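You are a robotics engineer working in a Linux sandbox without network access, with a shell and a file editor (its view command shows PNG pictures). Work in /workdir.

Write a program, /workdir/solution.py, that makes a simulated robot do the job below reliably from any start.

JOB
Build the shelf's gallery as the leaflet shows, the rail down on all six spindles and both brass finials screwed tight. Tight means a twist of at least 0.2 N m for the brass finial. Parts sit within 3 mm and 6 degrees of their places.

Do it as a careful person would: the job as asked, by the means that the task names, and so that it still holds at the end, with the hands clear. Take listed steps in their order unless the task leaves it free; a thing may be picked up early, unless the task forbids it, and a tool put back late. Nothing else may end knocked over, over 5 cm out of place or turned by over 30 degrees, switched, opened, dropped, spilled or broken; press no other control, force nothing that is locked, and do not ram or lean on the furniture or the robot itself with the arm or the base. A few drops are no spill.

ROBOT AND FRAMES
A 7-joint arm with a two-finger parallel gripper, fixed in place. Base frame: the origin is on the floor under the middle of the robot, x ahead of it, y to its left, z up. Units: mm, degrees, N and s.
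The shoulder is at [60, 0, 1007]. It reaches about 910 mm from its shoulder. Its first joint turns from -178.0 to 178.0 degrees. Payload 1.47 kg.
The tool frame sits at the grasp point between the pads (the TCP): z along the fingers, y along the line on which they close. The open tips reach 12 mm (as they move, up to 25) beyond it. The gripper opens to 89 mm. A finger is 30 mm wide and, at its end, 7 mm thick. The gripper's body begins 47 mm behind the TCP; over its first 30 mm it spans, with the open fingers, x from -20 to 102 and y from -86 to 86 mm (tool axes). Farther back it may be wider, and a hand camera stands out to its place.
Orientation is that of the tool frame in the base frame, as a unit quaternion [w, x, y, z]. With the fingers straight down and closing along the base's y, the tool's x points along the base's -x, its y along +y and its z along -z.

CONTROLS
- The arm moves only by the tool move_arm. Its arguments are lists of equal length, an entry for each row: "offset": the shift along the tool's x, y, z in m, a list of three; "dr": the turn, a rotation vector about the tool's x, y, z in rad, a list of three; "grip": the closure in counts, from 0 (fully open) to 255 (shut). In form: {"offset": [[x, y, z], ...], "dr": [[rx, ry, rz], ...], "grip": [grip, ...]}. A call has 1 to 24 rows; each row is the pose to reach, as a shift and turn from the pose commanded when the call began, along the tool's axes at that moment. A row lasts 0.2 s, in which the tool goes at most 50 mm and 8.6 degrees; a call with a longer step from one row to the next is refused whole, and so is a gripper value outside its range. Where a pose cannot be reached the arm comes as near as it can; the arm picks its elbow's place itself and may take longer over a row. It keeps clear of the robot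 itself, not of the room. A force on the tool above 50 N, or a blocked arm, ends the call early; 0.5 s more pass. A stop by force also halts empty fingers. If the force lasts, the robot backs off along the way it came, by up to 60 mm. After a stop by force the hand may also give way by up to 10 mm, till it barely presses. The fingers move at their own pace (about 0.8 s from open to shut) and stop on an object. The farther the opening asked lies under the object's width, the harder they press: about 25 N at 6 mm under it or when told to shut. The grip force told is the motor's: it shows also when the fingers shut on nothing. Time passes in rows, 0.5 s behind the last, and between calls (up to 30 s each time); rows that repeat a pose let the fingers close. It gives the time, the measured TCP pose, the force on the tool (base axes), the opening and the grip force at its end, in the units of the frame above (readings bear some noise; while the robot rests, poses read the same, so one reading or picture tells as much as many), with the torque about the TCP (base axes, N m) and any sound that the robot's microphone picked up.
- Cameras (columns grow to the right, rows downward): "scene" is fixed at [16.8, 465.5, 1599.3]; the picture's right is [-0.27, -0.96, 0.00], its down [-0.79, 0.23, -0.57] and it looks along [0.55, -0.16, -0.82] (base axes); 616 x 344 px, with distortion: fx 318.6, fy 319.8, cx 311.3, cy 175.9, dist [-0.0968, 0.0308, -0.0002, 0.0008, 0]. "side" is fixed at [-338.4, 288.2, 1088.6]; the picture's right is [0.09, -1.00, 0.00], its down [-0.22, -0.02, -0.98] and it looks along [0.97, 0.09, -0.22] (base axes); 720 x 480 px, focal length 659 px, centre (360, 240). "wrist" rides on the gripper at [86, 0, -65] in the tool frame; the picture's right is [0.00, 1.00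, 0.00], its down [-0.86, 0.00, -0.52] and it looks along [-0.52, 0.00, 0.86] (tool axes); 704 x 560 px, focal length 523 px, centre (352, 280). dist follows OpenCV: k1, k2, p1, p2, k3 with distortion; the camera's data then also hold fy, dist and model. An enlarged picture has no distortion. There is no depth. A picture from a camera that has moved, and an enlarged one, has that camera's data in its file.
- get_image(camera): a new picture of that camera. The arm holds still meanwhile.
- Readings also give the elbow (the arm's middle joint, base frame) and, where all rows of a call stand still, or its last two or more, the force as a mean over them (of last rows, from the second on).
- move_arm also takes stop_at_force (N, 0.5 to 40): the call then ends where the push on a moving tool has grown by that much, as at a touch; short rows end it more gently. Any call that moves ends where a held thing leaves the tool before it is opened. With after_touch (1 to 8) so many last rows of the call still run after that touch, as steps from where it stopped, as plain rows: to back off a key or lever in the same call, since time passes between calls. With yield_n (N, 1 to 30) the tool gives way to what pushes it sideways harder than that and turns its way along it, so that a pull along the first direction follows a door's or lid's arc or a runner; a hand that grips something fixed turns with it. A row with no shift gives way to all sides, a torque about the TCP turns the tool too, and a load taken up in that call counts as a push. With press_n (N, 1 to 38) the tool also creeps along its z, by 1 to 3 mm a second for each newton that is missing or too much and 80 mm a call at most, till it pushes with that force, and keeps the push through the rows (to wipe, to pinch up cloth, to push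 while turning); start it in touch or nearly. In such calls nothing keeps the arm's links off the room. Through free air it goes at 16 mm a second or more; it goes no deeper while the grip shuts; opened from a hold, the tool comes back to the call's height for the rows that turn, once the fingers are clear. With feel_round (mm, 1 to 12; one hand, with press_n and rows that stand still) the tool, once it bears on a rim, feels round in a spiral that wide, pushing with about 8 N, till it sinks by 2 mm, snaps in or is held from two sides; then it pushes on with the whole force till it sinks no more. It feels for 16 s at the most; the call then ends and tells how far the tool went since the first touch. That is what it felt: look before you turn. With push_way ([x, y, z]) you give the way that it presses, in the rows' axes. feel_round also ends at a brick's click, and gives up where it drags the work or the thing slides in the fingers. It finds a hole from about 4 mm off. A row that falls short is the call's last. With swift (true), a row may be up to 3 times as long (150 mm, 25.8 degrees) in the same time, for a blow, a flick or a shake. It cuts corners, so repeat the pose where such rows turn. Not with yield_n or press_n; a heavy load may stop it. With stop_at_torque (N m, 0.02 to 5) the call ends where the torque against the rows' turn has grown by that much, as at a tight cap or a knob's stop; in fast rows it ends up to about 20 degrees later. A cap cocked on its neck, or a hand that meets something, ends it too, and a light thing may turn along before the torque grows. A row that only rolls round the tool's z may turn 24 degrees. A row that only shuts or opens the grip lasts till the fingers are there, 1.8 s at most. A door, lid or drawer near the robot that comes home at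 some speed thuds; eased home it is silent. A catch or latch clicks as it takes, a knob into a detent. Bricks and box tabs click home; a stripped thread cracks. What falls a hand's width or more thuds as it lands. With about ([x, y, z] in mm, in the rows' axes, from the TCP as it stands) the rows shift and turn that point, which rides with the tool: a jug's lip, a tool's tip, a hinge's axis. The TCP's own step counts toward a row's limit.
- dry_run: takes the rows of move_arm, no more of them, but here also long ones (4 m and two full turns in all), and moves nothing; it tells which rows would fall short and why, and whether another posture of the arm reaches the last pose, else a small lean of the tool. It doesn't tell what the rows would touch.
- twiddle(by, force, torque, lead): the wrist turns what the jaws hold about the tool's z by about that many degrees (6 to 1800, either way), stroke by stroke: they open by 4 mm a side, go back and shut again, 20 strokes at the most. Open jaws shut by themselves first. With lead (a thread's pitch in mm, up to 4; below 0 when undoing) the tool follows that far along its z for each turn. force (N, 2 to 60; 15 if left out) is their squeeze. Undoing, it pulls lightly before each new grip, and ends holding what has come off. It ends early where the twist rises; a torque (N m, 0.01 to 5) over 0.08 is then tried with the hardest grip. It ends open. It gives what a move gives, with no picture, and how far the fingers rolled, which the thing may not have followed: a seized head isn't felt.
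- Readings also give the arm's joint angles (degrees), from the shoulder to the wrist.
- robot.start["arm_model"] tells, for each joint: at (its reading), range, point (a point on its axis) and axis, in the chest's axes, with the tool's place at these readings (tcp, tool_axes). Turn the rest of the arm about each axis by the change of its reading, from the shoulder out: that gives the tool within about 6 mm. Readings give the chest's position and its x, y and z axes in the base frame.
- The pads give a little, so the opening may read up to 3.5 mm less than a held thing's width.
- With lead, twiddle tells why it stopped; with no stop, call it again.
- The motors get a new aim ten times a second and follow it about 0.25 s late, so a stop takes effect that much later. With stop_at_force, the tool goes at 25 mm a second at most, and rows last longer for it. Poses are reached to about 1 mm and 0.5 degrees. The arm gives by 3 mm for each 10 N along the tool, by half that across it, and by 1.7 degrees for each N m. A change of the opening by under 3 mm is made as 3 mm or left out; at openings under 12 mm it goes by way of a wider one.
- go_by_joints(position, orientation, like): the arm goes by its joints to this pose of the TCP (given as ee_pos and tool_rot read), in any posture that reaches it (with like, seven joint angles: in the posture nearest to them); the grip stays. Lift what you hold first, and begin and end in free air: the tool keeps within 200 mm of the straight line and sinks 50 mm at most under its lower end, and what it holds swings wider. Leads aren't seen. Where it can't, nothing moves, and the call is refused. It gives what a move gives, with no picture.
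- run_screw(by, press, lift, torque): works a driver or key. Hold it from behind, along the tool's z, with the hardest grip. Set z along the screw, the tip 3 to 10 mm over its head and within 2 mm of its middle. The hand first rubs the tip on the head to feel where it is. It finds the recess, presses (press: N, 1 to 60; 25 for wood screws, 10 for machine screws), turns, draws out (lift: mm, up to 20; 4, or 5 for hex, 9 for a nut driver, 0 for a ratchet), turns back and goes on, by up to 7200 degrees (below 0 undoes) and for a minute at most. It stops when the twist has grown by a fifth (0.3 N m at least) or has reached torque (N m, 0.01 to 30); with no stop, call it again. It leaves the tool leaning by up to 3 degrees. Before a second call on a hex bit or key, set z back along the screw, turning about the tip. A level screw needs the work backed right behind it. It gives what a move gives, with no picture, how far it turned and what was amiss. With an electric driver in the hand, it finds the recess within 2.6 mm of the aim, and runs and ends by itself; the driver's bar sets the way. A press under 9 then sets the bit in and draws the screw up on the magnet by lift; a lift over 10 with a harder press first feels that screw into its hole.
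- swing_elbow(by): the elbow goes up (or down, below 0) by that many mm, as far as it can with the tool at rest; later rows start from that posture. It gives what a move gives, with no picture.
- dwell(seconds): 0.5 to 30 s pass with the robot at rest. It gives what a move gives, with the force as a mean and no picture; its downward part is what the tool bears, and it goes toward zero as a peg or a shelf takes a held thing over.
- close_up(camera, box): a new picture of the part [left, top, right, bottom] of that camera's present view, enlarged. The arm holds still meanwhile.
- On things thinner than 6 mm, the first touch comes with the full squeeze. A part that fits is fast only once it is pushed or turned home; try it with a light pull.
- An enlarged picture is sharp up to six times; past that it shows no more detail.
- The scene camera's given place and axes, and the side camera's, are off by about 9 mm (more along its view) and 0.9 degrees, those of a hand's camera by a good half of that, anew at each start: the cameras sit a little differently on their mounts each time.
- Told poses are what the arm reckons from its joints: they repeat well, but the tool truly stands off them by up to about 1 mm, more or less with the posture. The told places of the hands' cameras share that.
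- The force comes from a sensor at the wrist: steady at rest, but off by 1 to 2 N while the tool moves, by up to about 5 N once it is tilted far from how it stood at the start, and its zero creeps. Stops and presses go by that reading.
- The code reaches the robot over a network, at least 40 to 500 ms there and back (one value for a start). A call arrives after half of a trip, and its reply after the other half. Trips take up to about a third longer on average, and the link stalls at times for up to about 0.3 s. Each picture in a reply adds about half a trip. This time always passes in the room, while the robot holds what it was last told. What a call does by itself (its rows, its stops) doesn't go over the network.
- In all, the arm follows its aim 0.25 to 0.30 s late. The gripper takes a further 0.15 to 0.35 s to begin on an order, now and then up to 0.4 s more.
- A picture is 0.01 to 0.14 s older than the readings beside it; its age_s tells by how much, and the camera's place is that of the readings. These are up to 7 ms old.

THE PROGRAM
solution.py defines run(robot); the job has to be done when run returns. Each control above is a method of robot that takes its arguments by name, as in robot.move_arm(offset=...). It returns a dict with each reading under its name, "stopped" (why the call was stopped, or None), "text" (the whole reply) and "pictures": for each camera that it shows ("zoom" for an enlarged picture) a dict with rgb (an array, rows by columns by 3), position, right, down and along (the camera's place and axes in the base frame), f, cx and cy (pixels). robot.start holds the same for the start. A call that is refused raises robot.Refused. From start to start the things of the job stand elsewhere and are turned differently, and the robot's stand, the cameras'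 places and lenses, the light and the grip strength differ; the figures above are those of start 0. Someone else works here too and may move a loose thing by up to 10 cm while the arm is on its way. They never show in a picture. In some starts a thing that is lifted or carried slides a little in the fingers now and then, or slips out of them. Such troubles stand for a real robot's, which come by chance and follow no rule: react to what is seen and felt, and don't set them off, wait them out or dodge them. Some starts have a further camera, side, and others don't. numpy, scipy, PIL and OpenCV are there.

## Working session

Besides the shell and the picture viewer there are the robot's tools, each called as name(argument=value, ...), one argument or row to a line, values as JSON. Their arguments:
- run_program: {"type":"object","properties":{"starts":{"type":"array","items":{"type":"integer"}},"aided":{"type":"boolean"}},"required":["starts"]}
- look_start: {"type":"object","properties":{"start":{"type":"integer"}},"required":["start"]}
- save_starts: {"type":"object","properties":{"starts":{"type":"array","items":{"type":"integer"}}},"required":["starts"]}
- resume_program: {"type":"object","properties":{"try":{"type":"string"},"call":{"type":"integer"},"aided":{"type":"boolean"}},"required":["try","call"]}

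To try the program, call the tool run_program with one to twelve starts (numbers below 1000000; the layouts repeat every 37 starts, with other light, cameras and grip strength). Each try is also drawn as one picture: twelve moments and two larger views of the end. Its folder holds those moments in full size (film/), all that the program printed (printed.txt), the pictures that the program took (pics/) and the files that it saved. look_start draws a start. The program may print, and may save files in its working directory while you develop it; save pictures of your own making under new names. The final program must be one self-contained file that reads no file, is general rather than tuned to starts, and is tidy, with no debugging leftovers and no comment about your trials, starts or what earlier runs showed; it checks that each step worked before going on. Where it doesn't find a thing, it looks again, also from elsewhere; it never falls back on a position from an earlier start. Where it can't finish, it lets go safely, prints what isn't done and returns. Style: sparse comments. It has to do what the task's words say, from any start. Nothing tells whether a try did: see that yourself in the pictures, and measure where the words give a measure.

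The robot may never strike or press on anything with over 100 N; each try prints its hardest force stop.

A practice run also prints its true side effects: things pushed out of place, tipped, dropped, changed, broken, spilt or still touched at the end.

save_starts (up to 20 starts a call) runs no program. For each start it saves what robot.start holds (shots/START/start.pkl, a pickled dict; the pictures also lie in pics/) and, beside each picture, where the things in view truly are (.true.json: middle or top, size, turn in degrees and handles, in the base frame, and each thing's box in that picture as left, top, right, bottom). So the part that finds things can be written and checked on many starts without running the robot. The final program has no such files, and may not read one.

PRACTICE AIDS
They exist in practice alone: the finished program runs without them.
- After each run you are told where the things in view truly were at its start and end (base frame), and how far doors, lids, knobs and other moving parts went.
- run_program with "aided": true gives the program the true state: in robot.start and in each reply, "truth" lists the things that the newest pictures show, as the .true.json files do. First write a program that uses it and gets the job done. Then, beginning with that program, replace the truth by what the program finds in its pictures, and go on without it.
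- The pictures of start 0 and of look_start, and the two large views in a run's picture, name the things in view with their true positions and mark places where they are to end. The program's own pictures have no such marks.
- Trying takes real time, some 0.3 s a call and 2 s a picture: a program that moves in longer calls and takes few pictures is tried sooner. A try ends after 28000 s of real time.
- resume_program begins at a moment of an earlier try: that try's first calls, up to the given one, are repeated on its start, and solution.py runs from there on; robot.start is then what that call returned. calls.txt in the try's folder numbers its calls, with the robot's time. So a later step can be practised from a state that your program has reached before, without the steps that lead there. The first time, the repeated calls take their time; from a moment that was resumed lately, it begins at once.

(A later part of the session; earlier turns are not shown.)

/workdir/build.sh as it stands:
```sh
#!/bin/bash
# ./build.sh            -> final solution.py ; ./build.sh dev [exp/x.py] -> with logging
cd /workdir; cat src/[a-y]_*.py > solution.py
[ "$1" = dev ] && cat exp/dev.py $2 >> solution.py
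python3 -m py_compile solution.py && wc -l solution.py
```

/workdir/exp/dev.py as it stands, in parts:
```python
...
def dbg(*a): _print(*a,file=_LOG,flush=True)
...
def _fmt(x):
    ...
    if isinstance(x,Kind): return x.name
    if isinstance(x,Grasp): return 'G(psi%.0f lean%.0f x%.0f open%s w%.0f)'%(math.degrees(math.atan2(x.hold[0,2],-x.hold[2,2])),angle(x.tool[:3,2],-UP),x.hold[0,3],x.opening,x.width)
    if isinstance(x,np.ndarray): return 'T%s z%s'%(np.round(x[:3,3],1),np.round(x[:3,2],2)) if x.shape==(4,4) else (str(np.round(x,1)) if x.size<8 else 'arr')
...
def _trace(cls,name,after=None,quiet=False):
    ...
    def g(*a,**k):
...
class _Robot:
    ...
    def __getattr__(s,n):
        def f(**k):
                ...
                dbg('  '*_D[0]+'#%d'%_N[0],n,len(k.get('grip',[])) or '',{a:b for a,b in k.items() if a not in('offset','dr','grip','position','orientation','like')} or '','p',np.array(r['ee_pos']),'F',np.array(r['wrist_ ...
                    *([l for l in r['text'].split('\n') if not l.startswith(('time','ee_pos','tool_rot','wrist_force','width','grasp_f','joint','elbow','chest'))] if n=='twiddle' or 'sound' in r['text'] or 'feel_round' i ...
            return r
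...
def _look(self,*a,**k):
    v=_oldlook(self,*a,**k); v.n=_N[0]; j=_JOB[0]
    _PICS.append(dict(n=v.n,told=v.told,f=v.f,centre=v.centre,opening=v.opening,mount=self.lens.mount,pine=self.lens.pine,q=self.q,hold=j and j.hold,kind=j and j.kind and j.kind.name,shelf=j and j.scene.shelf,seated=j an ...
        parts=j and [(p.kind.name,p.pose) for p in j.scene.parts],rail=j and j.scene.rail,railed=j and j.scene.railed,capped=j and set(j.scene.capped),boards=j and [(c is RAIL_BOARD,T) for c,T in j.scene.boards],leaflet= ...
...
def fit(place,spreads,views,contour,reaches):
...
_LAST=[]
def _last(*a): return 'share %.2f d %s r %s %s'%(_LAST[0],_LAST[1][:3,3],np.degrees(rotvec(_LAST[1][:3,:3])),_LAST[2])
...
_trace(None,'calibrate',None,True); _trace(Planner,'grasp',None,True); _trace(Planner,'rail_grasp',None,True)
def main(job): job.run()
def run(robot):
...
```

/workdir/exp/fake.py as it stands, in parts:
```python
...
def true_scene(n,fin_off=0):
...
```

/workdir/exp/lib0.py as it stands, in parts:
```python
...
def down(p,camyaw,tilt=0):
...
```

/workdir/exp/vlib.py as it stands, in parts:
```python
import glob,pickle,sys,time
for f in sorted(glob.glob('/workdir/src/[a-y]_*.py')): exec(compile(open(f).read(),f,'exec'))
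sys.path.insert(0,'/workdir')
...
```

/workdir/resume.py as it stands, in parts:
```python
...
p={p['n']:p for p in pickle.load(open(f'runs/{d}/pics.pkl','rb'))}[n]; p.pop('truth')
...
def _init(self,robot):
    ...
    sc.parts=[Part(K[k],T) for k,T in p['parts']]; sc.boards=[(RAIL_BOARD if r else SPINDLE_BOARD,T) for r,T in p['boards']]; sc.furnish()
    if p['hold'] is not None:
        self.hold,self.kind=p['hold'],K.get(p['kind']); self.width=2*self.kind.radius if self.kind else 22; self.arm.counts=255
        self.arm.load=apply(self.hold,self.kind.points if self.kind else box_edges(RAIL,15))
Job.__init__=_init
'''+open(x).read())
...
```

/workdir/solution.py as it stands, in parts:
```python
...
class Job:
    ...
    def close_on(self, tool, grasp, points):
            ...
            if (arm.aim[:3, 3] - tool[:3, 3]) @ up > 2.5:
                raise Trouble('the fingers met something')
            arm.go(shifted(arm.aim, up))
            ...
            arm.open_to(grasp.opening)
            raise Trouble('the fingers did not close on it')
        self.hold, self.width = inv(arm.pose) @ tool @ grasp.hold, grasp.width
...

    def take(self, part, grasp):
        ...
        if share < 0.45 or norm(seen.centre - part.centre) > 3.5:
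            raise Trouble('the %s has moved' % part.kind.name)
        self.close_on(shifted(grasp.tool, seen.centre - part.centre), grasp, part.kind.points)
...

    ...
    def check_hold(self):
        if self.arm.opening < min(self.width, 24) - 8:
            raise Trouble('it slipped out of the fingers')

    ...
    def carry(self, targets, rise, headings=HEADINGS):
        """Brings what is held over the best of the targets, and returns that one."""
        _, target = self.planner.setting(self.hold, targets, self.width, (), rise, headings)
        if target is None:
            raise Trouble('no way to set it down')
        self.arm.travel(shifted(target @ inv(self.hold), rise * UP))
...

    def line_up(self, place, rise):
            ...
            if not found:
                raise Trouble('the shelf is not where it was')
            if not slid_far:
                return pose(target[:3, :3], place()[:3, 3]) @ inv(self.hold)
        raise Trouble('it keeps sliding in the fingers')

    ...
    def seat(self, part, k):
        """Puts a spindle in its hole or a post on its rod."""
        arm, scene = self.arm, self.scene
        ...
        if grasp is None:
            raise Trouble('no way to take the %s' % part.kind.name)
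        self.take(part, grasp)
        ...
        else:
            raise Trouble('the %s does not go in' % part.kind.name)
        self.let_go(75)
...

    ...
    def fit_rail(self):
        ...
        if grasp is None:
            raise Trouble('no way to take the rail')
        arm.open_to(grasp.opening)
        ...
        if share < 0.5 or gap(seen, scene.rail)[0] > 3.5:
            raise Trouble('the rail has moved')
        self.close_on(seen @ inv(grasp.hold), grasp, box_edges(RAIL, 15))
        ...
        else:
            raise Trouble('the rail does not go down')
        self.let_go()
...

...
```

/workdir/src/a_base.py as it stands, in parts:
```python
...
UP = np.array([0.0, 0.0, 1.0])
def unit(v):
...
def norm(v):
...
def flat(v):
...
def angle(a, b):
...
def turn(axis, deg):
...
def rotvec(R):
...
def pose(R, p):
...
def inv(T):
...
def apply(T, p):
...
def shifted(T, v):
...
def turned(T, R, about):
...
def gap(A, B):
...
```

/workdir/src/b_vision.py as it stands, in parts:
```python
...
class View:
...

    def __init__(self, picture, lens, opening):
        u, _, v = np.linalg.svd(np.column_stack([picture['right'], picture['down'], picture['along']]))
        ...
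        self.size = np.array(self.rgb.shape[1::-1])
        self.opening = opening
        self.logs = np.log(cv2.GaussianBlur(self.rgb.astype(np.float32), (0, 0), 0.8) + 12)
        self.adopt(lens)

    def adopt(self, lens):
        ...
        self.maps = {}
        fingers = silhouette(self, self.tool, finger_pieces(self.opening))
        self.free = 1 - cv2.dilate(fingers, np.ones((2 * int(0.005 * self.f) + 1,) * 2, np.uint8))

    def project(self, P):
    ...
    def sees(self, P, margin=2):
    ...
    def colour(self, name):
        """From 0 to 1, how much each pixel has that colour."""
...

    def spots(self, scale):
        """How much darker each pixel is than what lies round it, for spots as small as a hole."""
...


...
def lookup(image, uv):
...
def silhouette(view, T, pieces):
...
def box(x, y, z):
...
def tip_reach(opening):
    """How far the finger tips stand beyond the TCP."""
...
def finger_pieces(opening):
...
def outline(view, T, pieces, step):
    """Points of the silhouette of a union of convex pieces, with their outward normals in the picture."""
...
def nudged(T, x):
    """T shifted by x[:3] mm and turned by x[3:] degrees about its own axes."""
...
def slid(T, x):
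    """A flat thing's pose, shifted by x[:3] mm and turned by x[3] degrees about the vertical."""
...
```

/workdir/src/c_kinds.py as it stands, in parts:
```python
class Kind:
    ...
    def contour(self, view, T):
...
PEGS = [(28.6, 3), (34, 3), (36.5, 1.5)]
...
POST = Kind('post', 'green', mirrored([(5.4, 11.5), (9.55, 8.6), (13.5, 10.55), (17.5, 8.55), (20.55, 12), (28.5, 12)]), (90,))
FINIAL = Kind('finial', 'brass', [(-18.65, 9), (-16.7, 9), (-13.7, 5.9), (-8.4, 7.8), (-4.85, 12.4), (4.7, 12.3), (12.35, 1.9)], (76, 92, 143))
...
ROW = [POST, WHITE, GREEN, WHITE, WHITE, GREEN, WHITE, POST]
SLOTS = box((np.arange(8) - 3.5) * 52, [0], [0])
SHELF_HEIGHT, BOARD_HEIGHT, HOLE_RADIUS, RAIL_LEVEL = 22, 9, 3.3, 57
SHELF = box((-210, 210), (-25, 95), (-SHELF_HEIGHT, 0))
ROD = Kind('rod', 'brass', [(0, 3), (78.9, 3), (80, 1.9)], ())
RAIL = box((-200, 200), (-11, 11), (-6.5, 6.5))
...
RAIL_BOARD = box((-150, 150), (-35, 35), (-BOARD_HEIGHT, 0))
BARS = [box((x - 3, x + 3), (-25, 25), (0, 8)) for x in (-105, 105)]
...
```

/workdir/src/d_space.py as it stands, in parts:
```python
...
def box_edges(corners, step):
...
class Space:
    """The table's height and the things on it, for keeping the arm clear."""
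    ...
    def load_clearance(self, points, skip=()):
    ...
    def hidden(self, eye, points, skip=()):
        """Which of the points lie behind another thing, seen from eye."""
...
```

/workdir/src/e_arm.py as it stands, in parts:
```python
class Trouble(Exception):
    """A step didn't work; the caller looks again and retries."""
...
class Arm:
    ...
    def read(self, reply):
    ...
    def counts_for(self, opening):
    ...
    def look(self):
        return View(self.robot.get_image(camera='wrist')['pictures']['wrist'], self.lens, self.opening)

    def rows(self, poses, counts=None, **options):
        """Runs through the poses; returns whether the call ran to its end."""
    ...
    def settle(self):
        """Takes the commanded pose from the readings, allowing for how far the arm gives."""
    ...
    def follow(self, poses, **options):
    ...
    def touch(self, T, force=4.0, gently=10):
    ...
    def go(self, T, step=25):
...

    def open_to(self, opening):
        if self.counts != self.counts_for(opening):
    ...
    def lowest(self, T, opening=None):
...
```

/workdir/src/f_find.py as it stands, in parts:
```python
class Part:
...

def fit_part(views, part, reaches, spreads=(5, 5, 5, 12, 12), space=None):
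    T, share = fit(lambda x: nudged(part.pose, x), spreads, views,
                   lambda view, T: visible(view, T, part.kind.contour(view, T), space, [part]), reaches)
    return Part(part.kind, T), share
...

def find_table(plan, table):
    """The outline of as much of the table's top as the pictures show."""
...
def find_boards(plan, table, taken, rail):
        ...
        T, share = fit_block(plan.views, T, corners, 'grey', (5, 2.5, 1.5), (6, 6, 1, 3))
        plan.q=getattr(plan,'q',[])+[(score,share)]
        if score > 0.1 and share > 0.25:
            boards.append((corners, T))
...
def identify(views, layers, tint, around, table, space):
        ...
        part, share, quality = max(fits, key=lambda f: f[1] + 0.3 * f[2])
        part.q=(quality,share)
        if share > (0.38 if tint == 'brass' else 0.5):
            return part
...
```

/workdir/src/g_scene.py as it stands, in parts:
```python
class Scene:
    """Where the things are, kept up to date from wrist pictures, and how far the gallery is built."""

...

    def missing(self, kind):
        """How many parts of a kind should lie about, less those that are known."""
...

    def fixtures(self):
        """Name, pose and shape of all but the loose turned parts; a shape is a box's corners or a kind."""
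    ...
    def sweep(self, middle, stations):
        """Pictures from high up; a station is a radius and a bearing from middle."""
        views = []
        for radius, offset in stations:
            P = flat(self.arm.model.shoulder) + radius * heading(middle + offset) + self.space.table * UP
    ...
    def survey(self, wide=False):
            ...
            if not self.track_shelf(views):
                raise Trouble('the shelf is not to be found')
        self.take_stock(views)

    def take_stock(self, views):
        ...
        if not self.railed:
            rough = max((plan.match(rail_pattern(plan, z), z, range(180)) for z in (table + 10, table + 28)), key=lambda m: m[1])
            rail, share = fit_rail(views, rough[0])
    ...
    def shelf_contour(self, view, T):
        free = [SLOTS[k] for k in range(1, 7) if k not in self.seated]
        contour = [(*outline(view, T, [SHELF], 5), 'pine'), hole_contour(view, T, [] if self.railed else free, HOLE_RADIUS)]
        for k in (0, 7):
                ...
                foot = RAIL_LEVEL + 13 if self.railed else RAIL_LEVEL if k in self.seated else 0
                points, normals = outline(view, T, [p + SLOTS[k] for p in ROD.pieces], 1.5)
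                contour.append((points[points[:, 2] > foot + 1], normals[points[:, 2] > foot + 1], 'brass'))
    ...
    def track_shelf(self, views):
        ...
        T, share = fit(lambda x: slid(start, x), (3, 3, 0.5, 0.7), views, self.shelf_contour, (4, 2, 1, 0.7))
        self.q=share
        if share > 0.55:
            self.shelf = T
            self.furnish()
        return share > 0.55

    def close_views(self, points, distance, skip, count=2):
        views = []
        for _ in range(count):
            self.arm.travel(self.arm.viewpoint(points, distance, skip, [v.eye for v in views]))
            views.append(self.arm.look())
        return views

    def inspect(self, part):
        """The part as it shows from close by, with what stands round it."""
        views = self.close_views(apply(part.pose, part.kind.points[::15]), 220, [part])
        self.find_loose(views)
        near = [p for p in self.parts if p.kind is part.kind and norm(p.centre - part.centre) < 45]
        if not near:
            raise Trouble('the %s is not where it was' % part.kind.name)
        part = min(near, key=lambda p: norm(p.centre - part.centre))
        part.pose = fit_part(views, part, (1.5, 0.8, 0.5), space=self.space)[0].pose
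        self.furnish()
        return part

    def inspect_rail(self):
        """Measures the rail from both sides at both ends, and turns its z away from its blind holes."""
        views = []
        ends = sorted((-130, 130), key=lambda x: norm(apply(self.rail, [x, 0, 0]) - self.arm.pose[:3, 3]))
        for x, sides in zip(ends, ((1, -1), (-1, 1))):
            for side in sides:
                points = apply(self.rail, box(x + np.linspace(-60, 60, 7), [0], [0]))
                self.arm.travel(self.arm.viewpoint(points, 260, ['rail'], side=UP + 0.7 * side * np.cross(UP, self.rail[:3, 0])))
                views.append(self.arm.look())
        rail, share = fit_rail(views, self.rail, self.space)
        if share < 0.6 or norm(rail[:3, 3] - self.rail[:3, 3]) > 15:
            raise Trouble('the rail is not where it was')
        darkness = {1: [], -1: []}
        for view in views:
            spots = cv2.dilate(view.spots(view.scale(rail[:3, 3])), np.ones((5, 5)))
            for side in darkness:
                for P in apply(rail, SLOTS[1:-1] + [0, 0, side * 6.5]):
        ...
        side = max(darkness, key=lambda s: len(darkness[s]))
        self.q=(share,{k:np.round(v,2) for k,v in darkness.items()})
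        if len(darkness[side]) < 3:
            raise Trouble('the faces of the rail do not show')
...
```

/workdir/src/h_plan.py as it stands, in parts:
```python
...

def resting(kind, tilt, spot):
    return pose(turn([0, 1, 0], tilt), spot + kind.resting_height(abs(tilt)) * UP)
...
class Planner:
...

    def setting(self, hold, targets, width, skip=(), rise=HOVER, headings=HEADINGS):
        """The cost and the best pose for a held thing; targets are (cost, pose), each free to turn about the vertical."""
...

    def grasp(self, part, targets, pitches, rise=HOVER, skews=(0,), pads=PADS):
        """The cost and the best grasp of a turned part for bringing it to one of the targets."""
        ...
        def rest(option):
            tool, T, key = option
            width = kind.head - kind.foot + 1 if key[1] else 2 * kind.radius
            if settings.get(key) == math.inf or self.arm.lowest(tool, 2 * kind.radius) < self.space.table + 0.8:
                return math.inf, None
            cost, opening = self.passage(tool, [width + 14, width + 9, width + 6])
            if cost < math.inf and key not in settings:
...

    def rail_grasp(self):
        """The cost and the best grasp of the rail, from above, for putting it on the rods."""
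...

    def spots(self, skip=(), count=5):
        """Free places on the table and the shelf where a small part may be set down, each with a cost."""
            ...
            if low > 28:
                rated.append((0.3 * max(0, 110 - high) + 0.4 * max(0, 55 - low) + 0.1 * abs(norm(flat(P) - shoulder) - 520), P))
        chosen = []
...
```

```bash
cd /workdir
python3 - <<'E'
def sub(f,a,b,n=1):
    s=open('src/'+f).read(); assert s.count(a)>=1,(f,a); open('src/'+f,'w').write(s.replace(a,b) if n==0 else s.replace(a,b,n))
def between(f,a,b,new):
    s=open('src/'+f).read(); i=s.index(a); j=s.index(b,i) if b else len(s); open('src/'+f,'w').write(s[:i]+new+s[j:])
# the held load is masked like the fingers
sub('b_vision.py','def __init__(self, picture, lens, opening):','def __init__(self, picture, lens, opening, load=None):')
sub('b_vision.py','        self.opening = opening\n','        self.opening = opening\n        self.hand = finger_pieces(opening) + ([] if load is None else [load])\n')
sub('b_vision.py','fingers = silhouette(self, self.tool, finger_pieces(self.opening))','hand = silhouette(self, self.tool, self.hand)')
sub('b_vision.py','cv2.dilate(fingers,','cv2.dilate(hand,')
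sub('e_arm.py',"self.lens, self.opening)","self.lens, self.opening, self.load)")
sub('e_arm.py','''    def open_to(self, opening):''','''    def press(self, **options):
        """Pushes down lightly and gives way sideways, so that a chamfer can guide what is held."""
        self.rows([self.aim] * 10, press_n=6, push_way=(-self.aim[2, :3]).tolist(), **(options or {'yield_n': 1}))

    def twiddle(self, by, **options):
        self.read(self.robot.twiddle(by=by, **options))
        self.settle()
        self.counts = self.counts_for(self.opening)

    def open_to(self, opening):''')
sub('f_find.py','''def fit_part(views, part, reaches, spreads=(5, 5, 5, 12, 12), space=None):
    T, share = fit(lambda x: nudged(part.pose, x), spreads, views,
                   lambda view, T: visible(view, T, part.kind.contour(view, T), space, [part]), reaches)''','''def fit_part(views, part, reaches, spreads=(5, 5, 5, 12, 12), space=None, skip=()):
    T, share = fit(lambda x: nudged(part.pose, x), spreads, views,
                   lambda view, T: visible(view, T, part.kind.contour(view, T), space, [part, *skip]), reaches)''')
sub('f_find.py','''def find_table(''','''def fit_held_rail(view, hold):
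    """The rail's pose in the fingers and the share of its edges that show; its ends are out of sight."""
    def fitted(start):
        T, share = fit(lambda x: view.tool @ nudged(start, x), (0.01, 0.5, 3, 0.3, 3, 0.5), [view], rail_contour, (3, 1.5, 0.8, 0.5))
        return inv(view.tool) @ T, share
    starts = [turned(shifted(hold, z * UP), turn([0, 1, 0], deg), hold[:3, 3]) for z in (0, 5) for deg in (0, 6, -6, 14, -14)]
    return max(map(fitted, starts), key=lambda r: r[1] - 0.002 * sum(gap(r[0], hold)))


def find_table(''')
sub('g_scene.py',"outline(view, T, [SHELF], 5), 'pine')","outline(view, T, [SHELF[1::2]], 5), 'pine')")
sub('g_scene.py',"[p + SLOTS[k] for p in ROD.pieces], 1.5)","[p + SLOTS[k] for p in ROD.pieces], 2)")
sub('g_scene.py','''        self.q=share
        if share > 0.55:
            self.shelf = T
            self.furnish()
        return share > 0.55
''','''        if share > 0.55:
            self.shelf = T
            self.furnish()
        return share > 0.55

    def standing(self, views, kind, place, skip):
        """How high over a place a part of that kind stands upright, or None."""
        part, share = fit_part(views, Part(kind, place), (4, 2, 1, 0.6), (1.5, 1.5, 4, 4, 4), self.space, skip)
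        core = apply(part.pose, box([0], [0], np.linspace(kind.foot, kind.head, 12)[2:-2]))
        colours = [lookup(v.colour(kind.tint), v.project(core))[v.sees(core) & ~self.space.hidden(v.eye, core, skip)] for v in views]
        off = part.centre - place[:3, 3]
        if share > 0.4 and norm(off[:2]) < 2.5 and angle(part.axis, UP) < 6 and np.mean(np.concatenate(colours + [[0]])) > 0.4:
            return off[2]

    def is_seated(self, views, k):
        height = self.standing(views, ROW[k], self.place_of(k), [('seated', k), ('rod', k)])
        return height is not None and abs(height) < 2.5

    def finial_height(self, views, k):
        """How far the finial on a rod stands above the rail, or None."""
        height = self.standing(views, FINIAL, shifted(self.finial_place(k), 2 * UP), [('finial', k), ('rod', k), 'rail'])
        return None if height is None else height + 2

    def audit(self, views):
        """Takes from the pictures how far the gallery is built."""
        covered = bool(self.capped)
        if len(self.seated) == len(ROW) and not covered:
            rail, share = fit(lambda x: nudged(self.rail_place(), x), (2, 1, 5, 3, 1.5, 0.3), views,
                              lambda view, T: visible(view, T, rail_contour(view, T)[:2]), (6, 3, 1.5, 0.7))
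            covered = share > 0.5
            self.railed = covered and np.abs(apply(rail, RAIL) - apply(self.rail_place(), RAIL))[:, 2].max() < 2.5
        if not covered:
            self.railed = False
            self.seated = {k for k in range(len(ROW)) if self.is_seated(views, k)}
        self.furnish()
        if self.railed:
            self.capped = {k for k in (0, 7) if self.finial_height(views, k) is not None}
            self.furnish()

    def check_gallery(self):
        """Audits the gallery from close by, and returns the pictures."""
        views = []
        for x in sorted((-115, 115), key=lambda x: norm(apply(self.shelf, [x, 0, 0]) - self.arm.pose[:3, 3])):
            for side in (1, -1) if not views else (-1, 1):
                points = apply(self.shelf, box(x + np.linspace(-75, 75, 4), [0], [45]))
                self.arm.travel(self.arm.viewpoint(points, 280, list(self.space.solids), side=UP + side * self.shelf[:3, 1]))
                views.append(self.arm.look())
        if not self.track_shelf(views):
            raise Trouble('the shelf is not where it was')
        self.audit(views)
        return views
''')
sub('g_scene.py','''                raise Trouble('the shelf is not to be found')
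        self.take_stock(views)''','''                raise Trouble('the shelf is not to be found')
        self.audit(views)
        self.take_stock(views)''')
sub('g_scene.py',"for z in (table + 10, table + 28)), key","for z in table + np.array([10, 28, 95])), key")
sub('g_scene.py',"        self.q=(share,{k:np.round(v,2) for k,v in darkness.items()})\n","")
sub('g_scene.py','''        part.pose = fit_part(views, part, (1.5, 0.8, 0.5), space=self.space)[0].pose
''','''        part.pose = fit_part(views, part, (1.5, 0.8, 0.5), space=self.space)[0].pose
        if angle(part.axis, UP) < 6:
            part.pose = pose(np.eye(3), part.centre)
''')
sub('g_scene.py','''        views = []
        ends = sorted((-130, 130)''','''        if self.rail is None:
            raise Trouble('the rail is nowhere to be seen')
        views = []
        ends = sorted((-130, 130)''')
sub('f_find.py',"        plan.q=getattr(plan,'q',[])+[(score,share)]\n","")
sub('f_find.py',"        part.q=(quality,share)\n","")
# planner
between('h_plan.py','    def setting(','    def grasp(','''    def setting(self, hold, targets, width, skip=(), rise=HOVER, free=True):
        """The cost and the best pose for a held thing; targets are (cost, pose), and may be free to turn about the vertical."""
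        options = []
        for cost, target in targets:
            if self.arm.lowest(target @ inv(hold), width + 7) > self.space.table:
                outward = unit(flat(target[:3, 3] - self.arm.model.shoulder))
                for R in HEADINGS if free else HEADINGS[:1]:
                    T = turned(target, R, target[:3, 3])
                    # A lying part is easiest to stand up with its head toward the robot.
                    awry = 30 * free * (T[:3, 2] @ outward + norm(T[:2, 2]))
                    options.append((cost + awry + self.lean_cost(T @ inv(hold)), T))
        return cheapest([o for o in options if o[0] < math.inf],
                        lambda T: (self.passage(T @ inv(hold), [width + 7], skip, rise)[0], T))

''')
sub('h_plan.py',"width = kind.head - kind.foot + 1 if key[1] else","width = np.ptp(kind.whole[0]) + 1 if key[1] else")
sub('h_plan.py',"cost, opening = self.passage(tool, [width + 14, width + 9, width + 6])","cost, opening = self.passage(tool, openings(width))")
sub('h_plan.py','''def resting(''','''def openings(width):
    return [min(width + spare, Arm.FULL) for spare in (14, 9, 6)]


def resting(''')
between('h_plan.py','    def rail_grasp(','    def spots(','''    def rail_grasp(self, targets, least_depth):
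        """The cost and the best grasp of the rail, from above, for bringing it to one of the targets."""
        rail, options = self.scene.rail, []
        for roll in range(0, 360, 90):
            _, y, z = (RAIL @ turn([1, 0, 0], roll).T).max(0)
            for x, depth, half in box((0, 25, -25, 50, -50), [d for d in (14, 11, 8, 6, 4.5, 3) if d >= least_depth], (0, 180)):
                hold = pose(turn([0, 1, 0], 180) @ turn(UP, half) @ turn([1, 0, 0], roll), [x, 0, tip_reach(2 * y) - depth + z])
                if (rail @ inv(hold))[2, 2] < -0.55:
                    options.append((300 / depth + 0.5 * abs(x) + self.lean_cost(rail @ inv(hold)), (hold, 2 * y)))

        def rest(option):
            hold, width = option
            cost, opening = self.passage(rail @ inv(hold), openings(width))
            if cost < math.inf:
                cost += self.setting(hold, targets, width, ['rail'], free=False)[0]
            return cost, Grasp(rail @ inv(hold), opening, hold, width)

        return cheapest([o for o in options if o[0] < math.inf], rest)

    def either_end(self, targets, rail):
        """The rail's targets both ways round, with the cost of turning it that far."""
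        return [(cost + 0.2 * angle(T[:3, 0], rail[:3, 0]), T) for cost, target in targets for T in (target, slid(target, [0, 0, 0, 180]))]

    def beds(self, rail):
        """Where to set down a rail that lies badly; the further it then falls toward right side up, the lower the cost.

        Leaning by 42 degrees it falls flat; held upside down over the shelf's edge it can be tipped onto its side.
        """
        scene = self.scene
        levels = [(0, shifted(T, BARS[0][:, 2].max() * UP)) for corners, T in scene.boards if corners is RAIL_BOARD]
        levels.append((25, slid(scene.shelf, [0, 55, 0, 0])))
        options = [(cost + more, T, roll, 2.2) for cost, T in levels
                   for more, roll in ((0, 0), (60, 42), (60, -42), (90, 50), (90, -50), (500, 90), (500, -90), (600, 180))]
        for edge, out in ((SHELF[:, 1].min(), -1), (SHELF[:, 1].max(), 1)):
            for cost, roll, inset in ((150, 121, 4.5), (170, 121, 3), (190, 125, 4), (240, 130, 3)):
                options.append((cost, slid(scene.shelf, [0, edge - out * inset, 0, 0]), out * roll, 1))
        targets = []
        for cost, level, roll, room in options:
            R = turn([1, 0, 0], roll)
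            corner = min(RAIL @ R.T, key=lambda c: c[2])
            T = level @ pose(R, [0, -corner[1] * (room == 1), -corner[2]])
            section = apply(inv(level) @ T, box_edges(RAIL, 8)) * [1.02, room, 1] + 3 * UP
            if self.space.load_clearance(apply(level, section), ['rail']) > 2:
                targets.append((cost, T))
        return self.either_end(targets, rail)

''')
sub('h_plan.py','def spots(self, skip=(), count=5):','def spots(self, near, skip=(), count=5):')
sub('h_plan.py',"                rated.append((0.3 * max(0, 110 - high) + 0.4 * max(0, 55 - low) + 0.1 * abs(norm(flat(P) - shoulder) - 520), P))",
"                reach = 0.1 * abs(norm(flat(P) - shoulder) - 520) + 0.03 * norm(P - near)\n                rated.append((0.3 * max(0, 110 - high) + 0.4 * max(0, 55 - low) + reach, P))")
E
cat > src/i_job.py <<'E'


class Hand:
    """Takes, carries and sets down things; a kind of None stands for the rail."""

    def __init__(self, planner):
        self.planner, self.scene, self.arm, self.space = planner, planner.scene, planner.arm, planner.space
        self.kind = self.hold = None
        self.width = Arm.FULL

    def carrying(self, kind, hold):
        self.kind, self.hold = kind, hold
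        self.arm.load = None if hold is None else apply(hold, kind.points if kind else box_edges(RAIL, 15))

    def hover(self, grasp):
        self.arm.open_to(grasp.opening)
        self.arm.travel(shifted(grasp.tool, HOVER * way_up(grasp.tool)))
        return self.arm.look()

    def reach_down(self, tool):
        arm, up = self.arm, way_up(tool)
        arm.go(shifted(tool, ((arm.aim[:3, 3] - tool[:3, 3]) @ up) * up))
        if arm.touch(tool):
            if (arm.aim[:3, 3] - tool[:3, 3]) @ up > 2.5:
                raise Trouble('the fingers met something')
            arm.go(shifted(arm.aim, up))

    def close_on(self, tool, grasp, kind):
        """Comes down to a thing, shuts the fingers, checks that it is between them and lifts it."""
        arm = self.arm
        self.width = grasp.width
        self.reach_down(tool)
        arm.open_to(0)
        if not min(grasp.width, 24) - 6 < arm.opening < grasp.width + 2:
            arm.open_to(max(grasp.opening, arm.opening + 7))
            raise Trouble('the fingers did not close on it')
        self.carrying(kind, inv(arm.pose) @ tool @ grasp.hold)
        start = arm.aim
        arm.follow([shifted(start, d * UP) for d in (3, 6, 9, 13, 20, 30, 42, HOVER)])
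        self.check_hold()

    def take(self, part, grasp):
        view = self.hover(grasp)
        shift = np.zeros(3)
        if view.sees(apply(part.pose, part.kind.points)).mean() > 0.5:
            seen, share = fit_part([view], part, (2.5, 1.2, 0.6), (1, 1, 1, 2, 2), self.space)
            shift = seen.centre - part.centre
            if share < 0.4 or norm(shift) > 3.5:
                raise Trouble('the %s has moved' % part.kind.name)
        self.close_on(shifted(grasp.tool, shift), grasp, part.kind)
        self.scene.parts.remove(part)
        self.scene.furnish()

    def take_rail(self, grasp):
        scene = self.scene
        seen, share = fit(lambda x: nudged(scene.rail, x), (0.01, 1, 0.3, 0.3, 0.1, 0.3), [self.hover(grasp)],
                          lambda view, T: visible(view, T, rail_contour(view, T), self.space, ['rail']), (2.5, 1.2, 0.6))
        if share < 0.4 or gap(seen, scene.rail)[0] > 3.5:
            raise Trouble('the rail has moved')
        self.close_on(seen @ inv(grasp.hold), grasp, None)
        scene.rail = None
        scene.furnish()

    def holds(self):
        return self.hold is not None and self.arm.opening > min(self.width, 24) - 8

    def check_hold(self):
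        if not self.holds():
            raise Trouble('it slipped out of the fingers')

    def let_go(self, rise=HOVER):
        arm = self.arm
        arm.open_to(max(self.width, arm.opening - 7) + 7)
        self.carrying(None, None)
        arm.go(shifted(arm.aim, rise * way_up(arm.aim)), 15)

    def measure_hold(self, view):
        """Finds how the thing sits in the fingers; returns whether it has slid."""
        self.check_hold()
        hold, share = fit_held(view, self.kind, self.hold) if self.kind else fit_held_rail(view, self.hold)
        if share < 0.4:
            raise Trouble('it does not show in the fingers')
        slide, twist = gap(self.hold, hold)
        self.carrying(self.kind, hold)
        return slide > 4 or twist > 6

    def carry(self, targets, rise):
        """Brings what is held over the best of the targets, and returns that one."""
        _, target = self.planner.setting(self.hold, targets, self.width, (), rise, self.kind is not None)
        if target is None:
            raise Trouble('no way to set it down')
        self.arm.travel(shifted(target @ inv(self.hold), rise * UP))
        self.check_hold()
        return target

    def line_up(self, place, rise):
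        """Holds the thing over its place on the shelf, and returns the tool's pose that puts it there."""
        arm, scene = self.arm, self.scene
        for _ in range(4):
            targets = [(0, place)] if self.kind else self.planner.either_end([(0, place)], arm.aim @ self.hold)
            target = self.carry(targets, rise)
            view, before = arm.look(), scene.shelf
            astray = self.measure_hold(view)
            if not scene.track_shelf([view]):
                hover = arm.aim
                if not scene.track_shelf(scene.close_views(place[None, :3, 3], 260, list(self.space.solids))):
                    raise Trouble('the shelf is not where it was')
                arm.travel(hover)
            place, target = (scene.shelf @ inv(before) @ T for T in (place, target))
            if not astray:
                return target @ inv(self.hold)
        raise Trouble('it keeps sliding in the fingers')

    def height_over(self, tool):
        return self.arm.pose[2, 3] - tool[2, 3]

    def move_to_height(self, tool, height, force, gently=9):
        """Goes straight up or down to that height over a pose; returns whether it met something."""
        met = self.arm.touch(shifted(self.arm.aim, (tool[2, 3] + height - self.arm.aim[2, 3]) * UP), force, gently)
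        self.check_hold()
        return met

    def land(self, targets, measure=True):
        """Lowers what is held onto the best of the targets, till it touches."""
        arm = self.arm
        target = self.carry(targets, 30)
        if measure and self.measure_hold(arm.look()):
            target = self.carry(targets, 30)
        tool = target @ inv(self.hold)
        arm.go(shifted(tool, 28 * UP))
        self.move_to_height(tool, -8, 2.5, 13)
        return self.height_over(tool)

    def set_down(self, targets, measure=True):
        self.land(targets, measure)
        part = Part(self.kind, self.arm.pose @ self.hold)
        self.let_go()
        self.scene.parts.append(part)
        self.scene.furnish()
        return part

    def lay_rail(self, targets):
        """Sets the rail down; if it leans, the upper finger tips it over."""
        arm = self.arm
        self.land(targets)
        if angle(arm.aim[:3, 2], -UP) > 20:
            arm.open_to(self.width + 4)
            self.carrying(None, None)
            arm.touch(shifted(arm.aim, -14 * unit(flat(arm.aim[:3, 2]))), 6, 14)
        self.let_go()

    def put_away(self):
        """Sets down whatever is held, just as it is held, and takes the hand clear."""
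        arm = self.arm
        if self.holds():
            rise = self.space.table + 110 - arm.lowest(arm.aim)
            if rise < 1 or not arm.touch(shifted(arm.aim, rise * UP), 4, 3):
                T = arm.aim @ self.hold
                foot = (arm.load @ arm.aim[2, :3]).min() + arm.aim[2, 3] - T[2, 3]
                try:
                    spots = [(cost, pose(T[:3, :3], P - foot * UP)) for cost, P in self.planner.spots(T[:3, 3])]
                    self.land(spots if self.kind else self.planner.beds(T), False)
                except Trouble:
                    if self.holds():
                        arm.touch(shifted(arm.aim, (self.space.table - 5 - arm.lowest(arm.aim)) * UP), 2.5)
        if arm.counts == arm.counts_for(0):
            arm.open_to(max(self.width, arm.opening) + 7)
        self.carrying(None, None)
        if arm.lowest(arm.aim) < self.space.table + 130:
            arm.touch(shifted(arm.aim, HOVER * way_up(arm.aim)), 8, 2)


class Job:
    """The steps of the leaflet, each checked, and tried again after a fresh look if it fails."""
    TIGHT = 0.3

    def __init__(self, robot):
        self.space = Space(740)
        self.arm = Arm(robot, self.space)
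        self.scene = Scene(self.arm)
        self.planner = Planner(self.scene)
        self.hand = Hand(self.planner)
        self.rail_ready = False
        self.tight, self.tried = set(), []

    def choose(self, kinds):
        """The loose part to do next; those that gave trouble come last."""
        parts = [part for part in self.scene.parts if part.kind in kinds]
        if not parts:
            raise Trouble('a %s is missing' % kinds[0].name)
        part = min(parts, key=lambda p: (sum(norm(p.centre - P) < 20 for P in self.tried), p.kind is POST,
                                         norm(p.centre - self.arm.pose[:3, 3])))
        self.tried.append(part.centre)
        return part

    def nearest(self, slots, part):
        return min(slots, key=lambda k: norm(self.scene.slot(k)[:3, 3] - part.centre))

    def restage(self, part, step):
        """Sets a part down where it is easier to take: on its foot if that can be done, or else lying."""
        kind, spots = part.kind, self.planner.spots(part.centre, [part])
        cost, grasp, targets = math.inf, None, []
        if not kind.pegged:
            targets = [(cost + abs(tilt) / 2, resting(kind, tilt, P)) for cost, P in spots for tilt in (0, 10, -10)]
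            cost, grasp = self.planner.grasp(part, targets, SLIGHT_PITCHES)
        if cost > 125 + 40 * step:
            lying = [(cost, resting(kind, tilt, P)) for cost, P in spots[:2] for tilt in (76, -76, 104, -104)]
            _, other = self.planner.grasp(part, lying, PITCHES, skews=(0, 30, -30, 50, -50, 90))
            if other:
                grasp, targets = other, lying
        if grasp is None:
            raise Trouble('no way to take the %s' % kind.name)
        self.hand.take(part, grasp)
        return self.hand.set_down(targets, grasp.width == 2 * kind.radius)

    def fetch(self, part, place, rise, pitches, pads=PADS):
        """Takes a part in a grasp that can bring it to its place."""
        for step in range(5):
            part = self.scene.inspect(part)
            _, grasp = self.planner.grasp(part, [(0, place)], pitches, rise, pads=pads)
            if grasp:
                return self.hand.take(part, grasp)
            part = self.restage(part, step)
        raise Trouble('the %s cannot be taken the right way' % part.kind.name)

    def seat_next(self):
        """Puts a spindle in its hole or a post on its rod."""
        arm, scene, hand = self.arm, self.scene, self.hand
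        free = [k for k in range(len(ROW)) if k not in scene.seated]
        part = self.choose([ROW[k] for k in free])
        k = self.nearest([k for k in free if ROW[k] is part.kind], part)
        entry = ROD.head if part.kind is POST else PEGS[-1][0] - part.kind.head
        self.fetch(part, scene.place_of(k), entry + 25, SLIGHT_PITCHES)
        for attempt in range(4):
            tool = hand.line_up(scene.place_of(k), entry + 22)
            arm.go(shifted(tool, (entry + 20) * UP))
            if hand.move_to_height(tool, entry - 5, 3):
                arm.press(**({'feel_round': 4} if attempt else {}))
            if hand.height_over(tool) < entry - 4:
                hand.move_to_height(tool, -6, 5)
            if hand.height_over(tool) < 2:
                break
            hand.move_to_height(tool, entry + 22, 15, 2)
        else:
            raise Trouble('the %s does not go in' % part.kind.name)
        hand.let_go(75)
        scene.seated.add(k)
        scene.furnish()
        points = apply(scene.place_of(k), part.kind.points[::15])
        if not scene.is_seated([arm.look()], k) and not scene.is_seated(scene.close_views(points, 220, [('seated', k)]), k):
            raise Trouble('the %s does not stand in its place' % part.kind.name)

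    def handle_rail(self):
        """Gets the rail to lie ready and, once the row stands, puts it on."""
        scene, planner = self.scene, self.planner
        if len(scene.seated) == len(ROW):
            scene.check_gallery()
            if len(scene.seated) < len(ROW) or scene.railed:
                return scene.survey()
        scene.inspect_rail()
        _, grasp = planner.rail_grasp(planner.either_end([(0, scene.rail_place())], scene.rail), 8)
        self.rail_ready = grasp is not None
        if grasp is None:
            beds = planner.beds(scene.rail)
            _, grasp = planner.rail_grasp(beds, 3)
            if grasp is None:
                self.rail_ready = True
                raise Trouble('no way to take the rail')
            self.hand.take_rail(grasp)
            self.hand.lay_rail(beds)
            scene.survey()
        elif len(scene.seated) == len(ROW):
            self.hand.take_rail(grasp)
            self.mount_rail()

    def mount_rail(self):
        arm, scene, hand = self.arm, self.scene, self.hand
        entry = ROD.head - RAIL_LEVEL
        for along in (0, 2.2, -2.2, 0, 4.5, -4.5, 7, -7):
            tool = shifted(hand.line_up(scene.rail_place(), entry + 15), along * scene.shelf[:3, 0])
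            arm.go(shifted(tool, (entry + 12) * UP))
            torque = arm.torque
            # An end that misses its rod shows as a torque.
            if not hand.move_to_height(tool, entry - 5, 4) and norm(arm.torque - torque) < 0.15:
                hand.move_to_height(tool, -3, 8, 14)
            if hand.height_over(tool) < 2:
                break
            hand.move_to_height(tool, entry + 15, 15, 2)
        else:
            raise Trouble('the rail does not go down')
        hand.let_go()
        scene.railed = True
        scene.furnish()
        scene.check_gallery()
        if not scene.railed:
            raise Trouble('the rail is not down')

    def cap_next(self):
        """Sets a finial on a rod so that its thread catches, and screws it down."""
        arm, scene, hand = self.arm, self.scene, self.hand
        part = self.choose([FINIAL])
        k = self.nearest({0, 7} - scene.capped, part)
        entry = ROD.head - RAIL_LEVEL - np.ptp(RAIL[:, 2])
        self.fetch(part, scene.finial_place(k), HOVER, [0], PADS[:2])
        for attempt in range(5):
            tool = hand.line_up(scene.finial_place(k), entry + 22)
            arm.go(shifted(tool, (entry + 20) * UP))
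            hand.move_to_height(tool, 2, 3, 12)
            arm.press(**({'feel_round': 3} if attempt % 2 else {}))
            if hand.move_to_height(tool, entry + 22, 2.5, 30) and hand.height_over(tool) < entry:
                break
        else:
            raise Trouble('the finial does not catch its thread')
        hand.carrying(None, None)
        scene.capped.add(k)
        scene.furnish()
        self.screw(k)

    def resume_screwing(self, k):
        scene, hand, width = self.scene, self.hand, 2 * FINIAL.radius
        views = scene.check_gallery()
        if k in scene.capped:
            hold, place = holding(FINIAL, 0), shifted(scene.finial_place(k), scene.finial_height(views, k) * UP)
            _, target = self.planner.setting(hold, [(0, place)], width + 7, [('finial', k)])
            if target is None:
                raise Trouble('no way to reach the finial')
            hand.hover(Grasp(target @ inv(hold), width + 14, hold, width))
            hand.width = width
            hand.reach_down(target @ inv(hold))
            self.screw(k)

    def screw(self, k):
        arm, scene = self.arm, self.scene
        for _ in range(4):
            arm.twiddle(1080, force=15, torque=self.TIGHT, lead=1)
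            if arm.stopped:
                break
        twisted = 'torque asked' in arm.stopped
        self.hand.let_go()
        views = scene.close_views(apply(scene.finial_place(k), FINIAL.points[::15]), 200, [('finial', k), ('rod', k)])
        scene.track_shelf(views)
        height = scene.finial_height(views, k)
        if not twisted or height is None or height > 1.5:
            raise Trouble('the finial is not tight')
        self.tight.add(k)

    def undone(self):
        scene = self.scene
        return ([ROW[k].name + ' %d is not in its place' % (k + 1) for k in range(len(ROW)) if k not in scene.seated]
                + ['the rail is not down'] * (not scene.railed)
                + ['finial %d is not tight' % (i + 1) for i, k in enumerate((0, 7)) if k not in self.tight & scene.capped])

    def step(self):
        scene = self.scene
        if not scene.railed and (not self.rail_ready or len(scene.seated) == len(ROW)):
            self.handle_rail()
        elif not scene.railed:
            self.seat_next()
        elif scene.capped - self.tight:
            self.resume_screwing(min(scene.capped - self.tight))
        else:
            self.cap_next()

    def run(self):
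        scene, troubles, stale = self.scene, 0, False
        for _ in range(80):
            try:
                if stale:
                    self.hand.put_away()
                if scene.top is None:
                    scene.begin()
                elif stale:
                    scene.survey()
                if (stale or not scene.seated) and scene.lacks():
                    scene.survey(wide=True)
                stale = False
                self.tight &= scene.capped
                if not self.undone():
                    break
                self.step()
            except (Trouble, self.arm.robot.Refused) as trouble:
                print('looking again:', trouble)
                troubles, stale = troubles + 1, True
                if troubles > 20:
                    break
        try:
            self.hand.put_away()
            self.arm.jump(self.arm.raised(self.arm.q, self.space.table + 250))
        except (Trouble, self.arm.robot.Refused) as trouble:
            print('could not draw back:', trouble)
        print('not done: ' + '; '.join(self.undone()) if self.undone() else 'the gallery is built')


def run(robot):
    Job(robot).run()
E
python3 - <<'E'
def between(f,a,b,new):
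    s=open('/workdir/src/'+f).read(); i=s.index(a); j=s.index(b,i) if b else len(s); open('/workdir/src/'+f,'w').write(s[:i]+new+s[j:])
between('g_scene.py','    def missing(','    def fixtures(','''    def lacks(self):
        """Whether something that is still needed has not been found."""
        needed = [ROW[k] for k in range(len(ROW)) if k not in self.seated] + [FINIAL] * (2 - len(self.capped))
        found = [part.kind for part in self.parts]
        return any(found.count(kind) < needed.count(kind) for kind in needed) or (self.rail is None and not self.railed)

''')
s=open('/workdir/exp/dev.py').read()
s=s.replace("hold=j and j.hold,kind=j and j.kind and j.kind.name,","hold=j and j.hand.hold,kind=j and j.hand.kind and j.hand.kind.name,width=j and j.hand.width,ready=j and j.rail_ready,tight=j and set(j.tight),")
a=s.index("_SKIP=("); b=s.index("def main(job)")
s=s[:a]+'''def _mh(h,v):
    if not h.kind: return _last()
    return 'still %.2f moved %.2f d %s r %.1f free %s %.1f v%d'%(*fit_held.q[:2],fit_held.q[2][:3,3],np.degrees(rotvec(fit_held.q[2][:3,:3]))[1],fit_held.q[3][:3,3],np.degrees(rotvec(fit_held.q[3][:3,:3]))[1],v.n)
for _n in 'restage seat_next handle_rail mount_rail cap_next resume_screwing screw'.split(): _trace(Job,_n)
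for _n in 'set_down lay_rail put_away'.split(): _trace(Hand,_n)
for _n in 'land line_up'.split(): _trace(Hand,_n,None,True)
_trace(Hand,'measure_hold',_mh,True)
_oldclose=Hand.close_on
def _close(self,*a,**k): dbg('  '*_D[0]+'hover fit',_last()); return _oldclose(self,*a,**k)
Hand.close_on=_close
_trace(Scene,'take_stock',_stock,True); _trace(Scene,'track_shelf',_last,True); _trace(Scene,'inspect',_last,True); _trace(Scene,'inspect_rail',lambda s:_fmt(s.rail),True); _trace(Scene,'survey')
_trace(Scene,'audit',lambda s,v:'seated %s railed %s capped %s'%(sorted(s.seated),s.railed,s.capped),True)
_oldst=Scene.standing
def _st(self,views,kind,*a):
    r=_oldst(self,views,kind,*a)
    if len(views)<3 or kind is FINIAL and r is not None or r is None and _LAST[0]>0.35: dbg('  '*_D[0]+'standing',kind.name,_fmt(r),_last())
    return r
Scene.standing=_st
_trace(None,'fit_rail',None,True)
_trace(None,'calibrate',None,True); _trace(Planner,'grasp',None,True); _trace(Planner,'rail_grasp',None,True)
def print(*a): dbg('PRINT',*a); _print(*a)
'''+s[b:]
s=s.replace("'G(psi%.0f lean%.0f x%.0f open%s w%.0f)'%(","'G(psi%.0f lean%.0f x%.0f z%.0f open%s w%.0f)'%(").replace("x.hold[0,3],x.opening","x.hold[0,3],x.hold[2,3],x.opening")
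open('/workdir/exp/dev.py','w').write(s)
s=open('/workdir/resume.py').read()
a=s.index("    if p['hold'] is not None:"); b=s.index("Job.__init__=_init")
s=s[:a]+"""    self.rail_ready=p.get('ready',True); self.tight=p.get('tight',set())
    if p['hold'] is not None:
        self.hand.carrying(K.get(p['kind']),p['hold']); self.hand.width=p.get('width') or 2*self.hand.kind.radius; self.arm.counts=255
"""+s[b:]
open('/workdir/resume.py','w').write(s)
E
cat > /tmp/a.py <<'E'
exec(open('exp/fake.py').read())
def fmt(g): return 'None' if g is None else 'lean%.0f x%.0f depth%.1f w%.0f open%.0f'%(angle(g.tool[:3,2],-UP),g.hold[0,3],tip_reach(g.width)-g.hold[2,3]+(6.5 if g.width>20 else 11),g.width,g.opening)
for n in range(37):
  for roll in (180,90):
    sc=true_scene(n); pl=Planner(sc); t=time.time()
    if n not in (29,36,12):
        B=[T for c,T in sc.boards if c is RAIL_BOARD][0]; sc.rail=shifted(B,(14.5 if roll==180 else 19)*UP)
    elif roll==90 and n!=12: sc.rail[2,3]=751
    elif n==12 and roll==180: sc.rail[2,3]-=4.5
    sc.rail=nudged(sc.rail,[0,0,0,roll]); sc.furnish()
    beds=pl.beds(sc.rail); c,g=pl.rail_grasp(beds,3)
    T=g and pl.setting(g.hold,beds,g.width,['rail'],free=False)[1]
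    print(n,roll,'%.0f'%c,fmt(g),g and 'to roll %.0f y %.0f turn %.0f'%(angle(T[:3,2],UP),apply(inv(sc.shelf),T[:3,3])[1],angle(T[:3,0],sc.rail[:3,0])),'%.0fs'%(time.time()-t),end=' | ' if roll==180 else '\n')
E
python3 /tmp/a.py
```

```text
0 180 360 lean0 x0 depth8.0 w22 open36 to roll 125 y -20 turn 0 1s | 0 90 170 lean0 x0 depth14.0 w13 open27 to roll 50 y -131 turn 0 1s
1 180 410 lean0 x0 depth8.0 w22 open36 to roll 130 y -20 turn 1 2s | 1 90 143 lean0 x0 depth14.0 w13 open27 to roll 42 y -158 turn 0 1s
2 180 450 lean0 x0 depth8.0 w22 open36 to roll 125 y -20 turn 2 2s | 2 90 162 lean0 x0 depth8.0 w13 open27 to roll 42 y -97 turn 0 1s
3 180 456 lean0 x-50 depth8.0 w22 open36 to roll 125 y -20 turn 5 1s | 3 90 177 lean0 x0 depth8.0 w13 open27 to roll 42 y -110 turn 0 1s
4 180 383 lean0 x0 depth8.0 w22 open36 to roll 125 y -20 turn 2 1s | 4 90 139 lean0 x0 depth14.0 w13 open27 to roll 42 y -134 turn 0 1s
5 180 441 lean0 x0 depth8.0 w22 open36 to roll 125 y -20 turn 4 2s | 5 90 143 lean0 x0 depth14.0 w13 open27 to roll 42 y -117 turn 0 1s
6 180 438 lean0 x0 depth8.0 w22 open36 to roll 125 y -20 turn 10 1s | 6 90 143 lean0 x0 depth14.0 w13 open27 to roll 42 y -128 turn 0 0s
7 180 369 lean0 x-50 depth8.0 w22 open36 to roll 121 y 90 turn 13 1s | 7 90 153 lean0 x0 depth14.0 w13 open27 to roll 42 y 204 turn 0 1s
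8 180 385 lean0 x-50 depth8.0 w22 open36 to roll 125 y -20 turn 1 2s | 8 90 166 lean0 x0 depth11.0 w13 open27 to roll 50 y -156 turn 0 1s
9 180 452 lean0 x-50 depth8.0 w22 open36 to roll 125 y -20 turn 1 1s | 9 90 184 lean0 x0 depth14.0 w13 open27 to roll 42 y -115 turn 0 1s
10 180 445 lean0 x0 depth8.0 w22 open36 to roll 125 y -20 turn 8 1s | 10 90 141 lean0 x0 depth14.0 w13 open27 to roll 42 y -128 turn 0 0s
11 180 416 lean0 x0 depth8.0 w22 open36 to roll 125 y 90 turn 6 1s | 11 90 157 lean0 x0 depth8.0 w13 open27 to roll 42 y 182 turn 0 1s
12 180 421 lean0 x-25 depth8.0 w22 open28 to roll 125 y -20 turn 2 1s | 12 90 247 lean0 x0 depth11.0 w13 open22 to roll 50 y 55 turn 2 1s
13 180 458 lean0 x-50 depth8.0 w22 open36 to roll 125 y -20 turn 1 1s | 13 90 161 lean0 x0 depth8.0 w13 open27 to roll 42 y -106 turn 0 1s
14 180 366 lean0 x0 depth8.0 w22 open36 to roll 125 y -20 turn 2 1s | 14 90 161 lean0 x0 depth14.0 w13 open27 to roll 50 y -124 turn 0 1s
15 180 405 lean0 x-50 depth8.0 w22 open36 to roll 125 y -20 turn 1 2s | 15 90 146 lean0 x0 depth14.0 w13 open27 to roll 42 y -117 turn 0 1s
16 180 447 lean0 x-25 depth6.0 w22 open36 to roll 121 y -20 turn 11 1s | 16 90 146 lean0 x0 depth14.0 w13 open27 to roll 42 y -141 turn 0 1s
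17 180 358 lean0 x0 depth8.0 w22 open36 to roll 125 y -20 turn 3 2s | 17 90 162 lean0 x0 depth14.0 w13 open27 to roll 50 y -169 turn 0 1s
18 180 389 lean0 x-50 depth8.0 w22 open36 to roll 125 y -20 turn 0 1s | 18 90 219 lean0 x0 depth11.0 w13 open27 to roll 121 y 90 turn 0 1s
19 180 445 lean0 x-25 depth8.0 w22 open36 to roll 125 y -20 turn 6 2s | 19 90 144 lean0 x0 depth14.0 w13 open27 to roll 42 y -116 turn 0 1s
20 180 395 lean0 x25 depth8.0 w22 open36 to roll 121 y -20 turn 5 2s | 20 90 140 lean0 x0 depth14.0 w13 open27 to roll 42 y -150 turn 0 1s
21 180 403 lean0 x0 depth8.0 w22 open36 to roll 121 y -20 turn 5 2s | 21 90 136 lean0 x0 depth14.0 w13 open27 to roll 42 y -161 turn 0 1s
22 180 484 lean0 x25 depth8.0 w22 open36 to roll 130 y -20 turn 11 1s | 22 90 141 lean0 x0 depth14.0 w13 open27 to roll 42 y -118 turn 0 1s
23 180 427 lean0 x0 depth8.0 w22 open36 to roll 130 y -20 turn 0 1s | 23 90 143 lean0 x0 depth14.0 w13 open27 to roll 42 y -123 turn 0 1sTraceback (most recent call last):
  File "/tmp/a.py", line 7, in <module>
    B=[T for c,T in sc.boards if c is RAIL_BOARD][0]; sc.rail=shifted(B,(14.5 if roll==180 else 19)*UP)
      ~~~~~~~~~~~~~~~~~~~~~~~~~~~~~~~~~~~~~~~~~~~^^^
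IndexError: list index out of range
```

```bash
cd /workdir && python3 - <<'E'
def sub(f,a,b,n=1):
    s=open('src/'+f).read(); assert s.count(a)>=1,(f,a); open('src/'+f,'w').write(s.replace(a,b) if n==0 else s.replace(a,b,n))
sub('h_plan.py',"            if self.space.load_clearance(apply(level, section), ['rail']) > 2:","            if abs(roll) < angle(rail[:3, 2], UP) + 20 and self.space.load_clearance(apply(level, section), ['rail']) > 2:")
E
cat > exp/rail.py <<'E'
class _Done(Exception): pass
def _stop(self): raise _Done()
Job.seat_next=_stop
E
./build.sh dev exp/rail.py
```

```text
2103 solution.py
```

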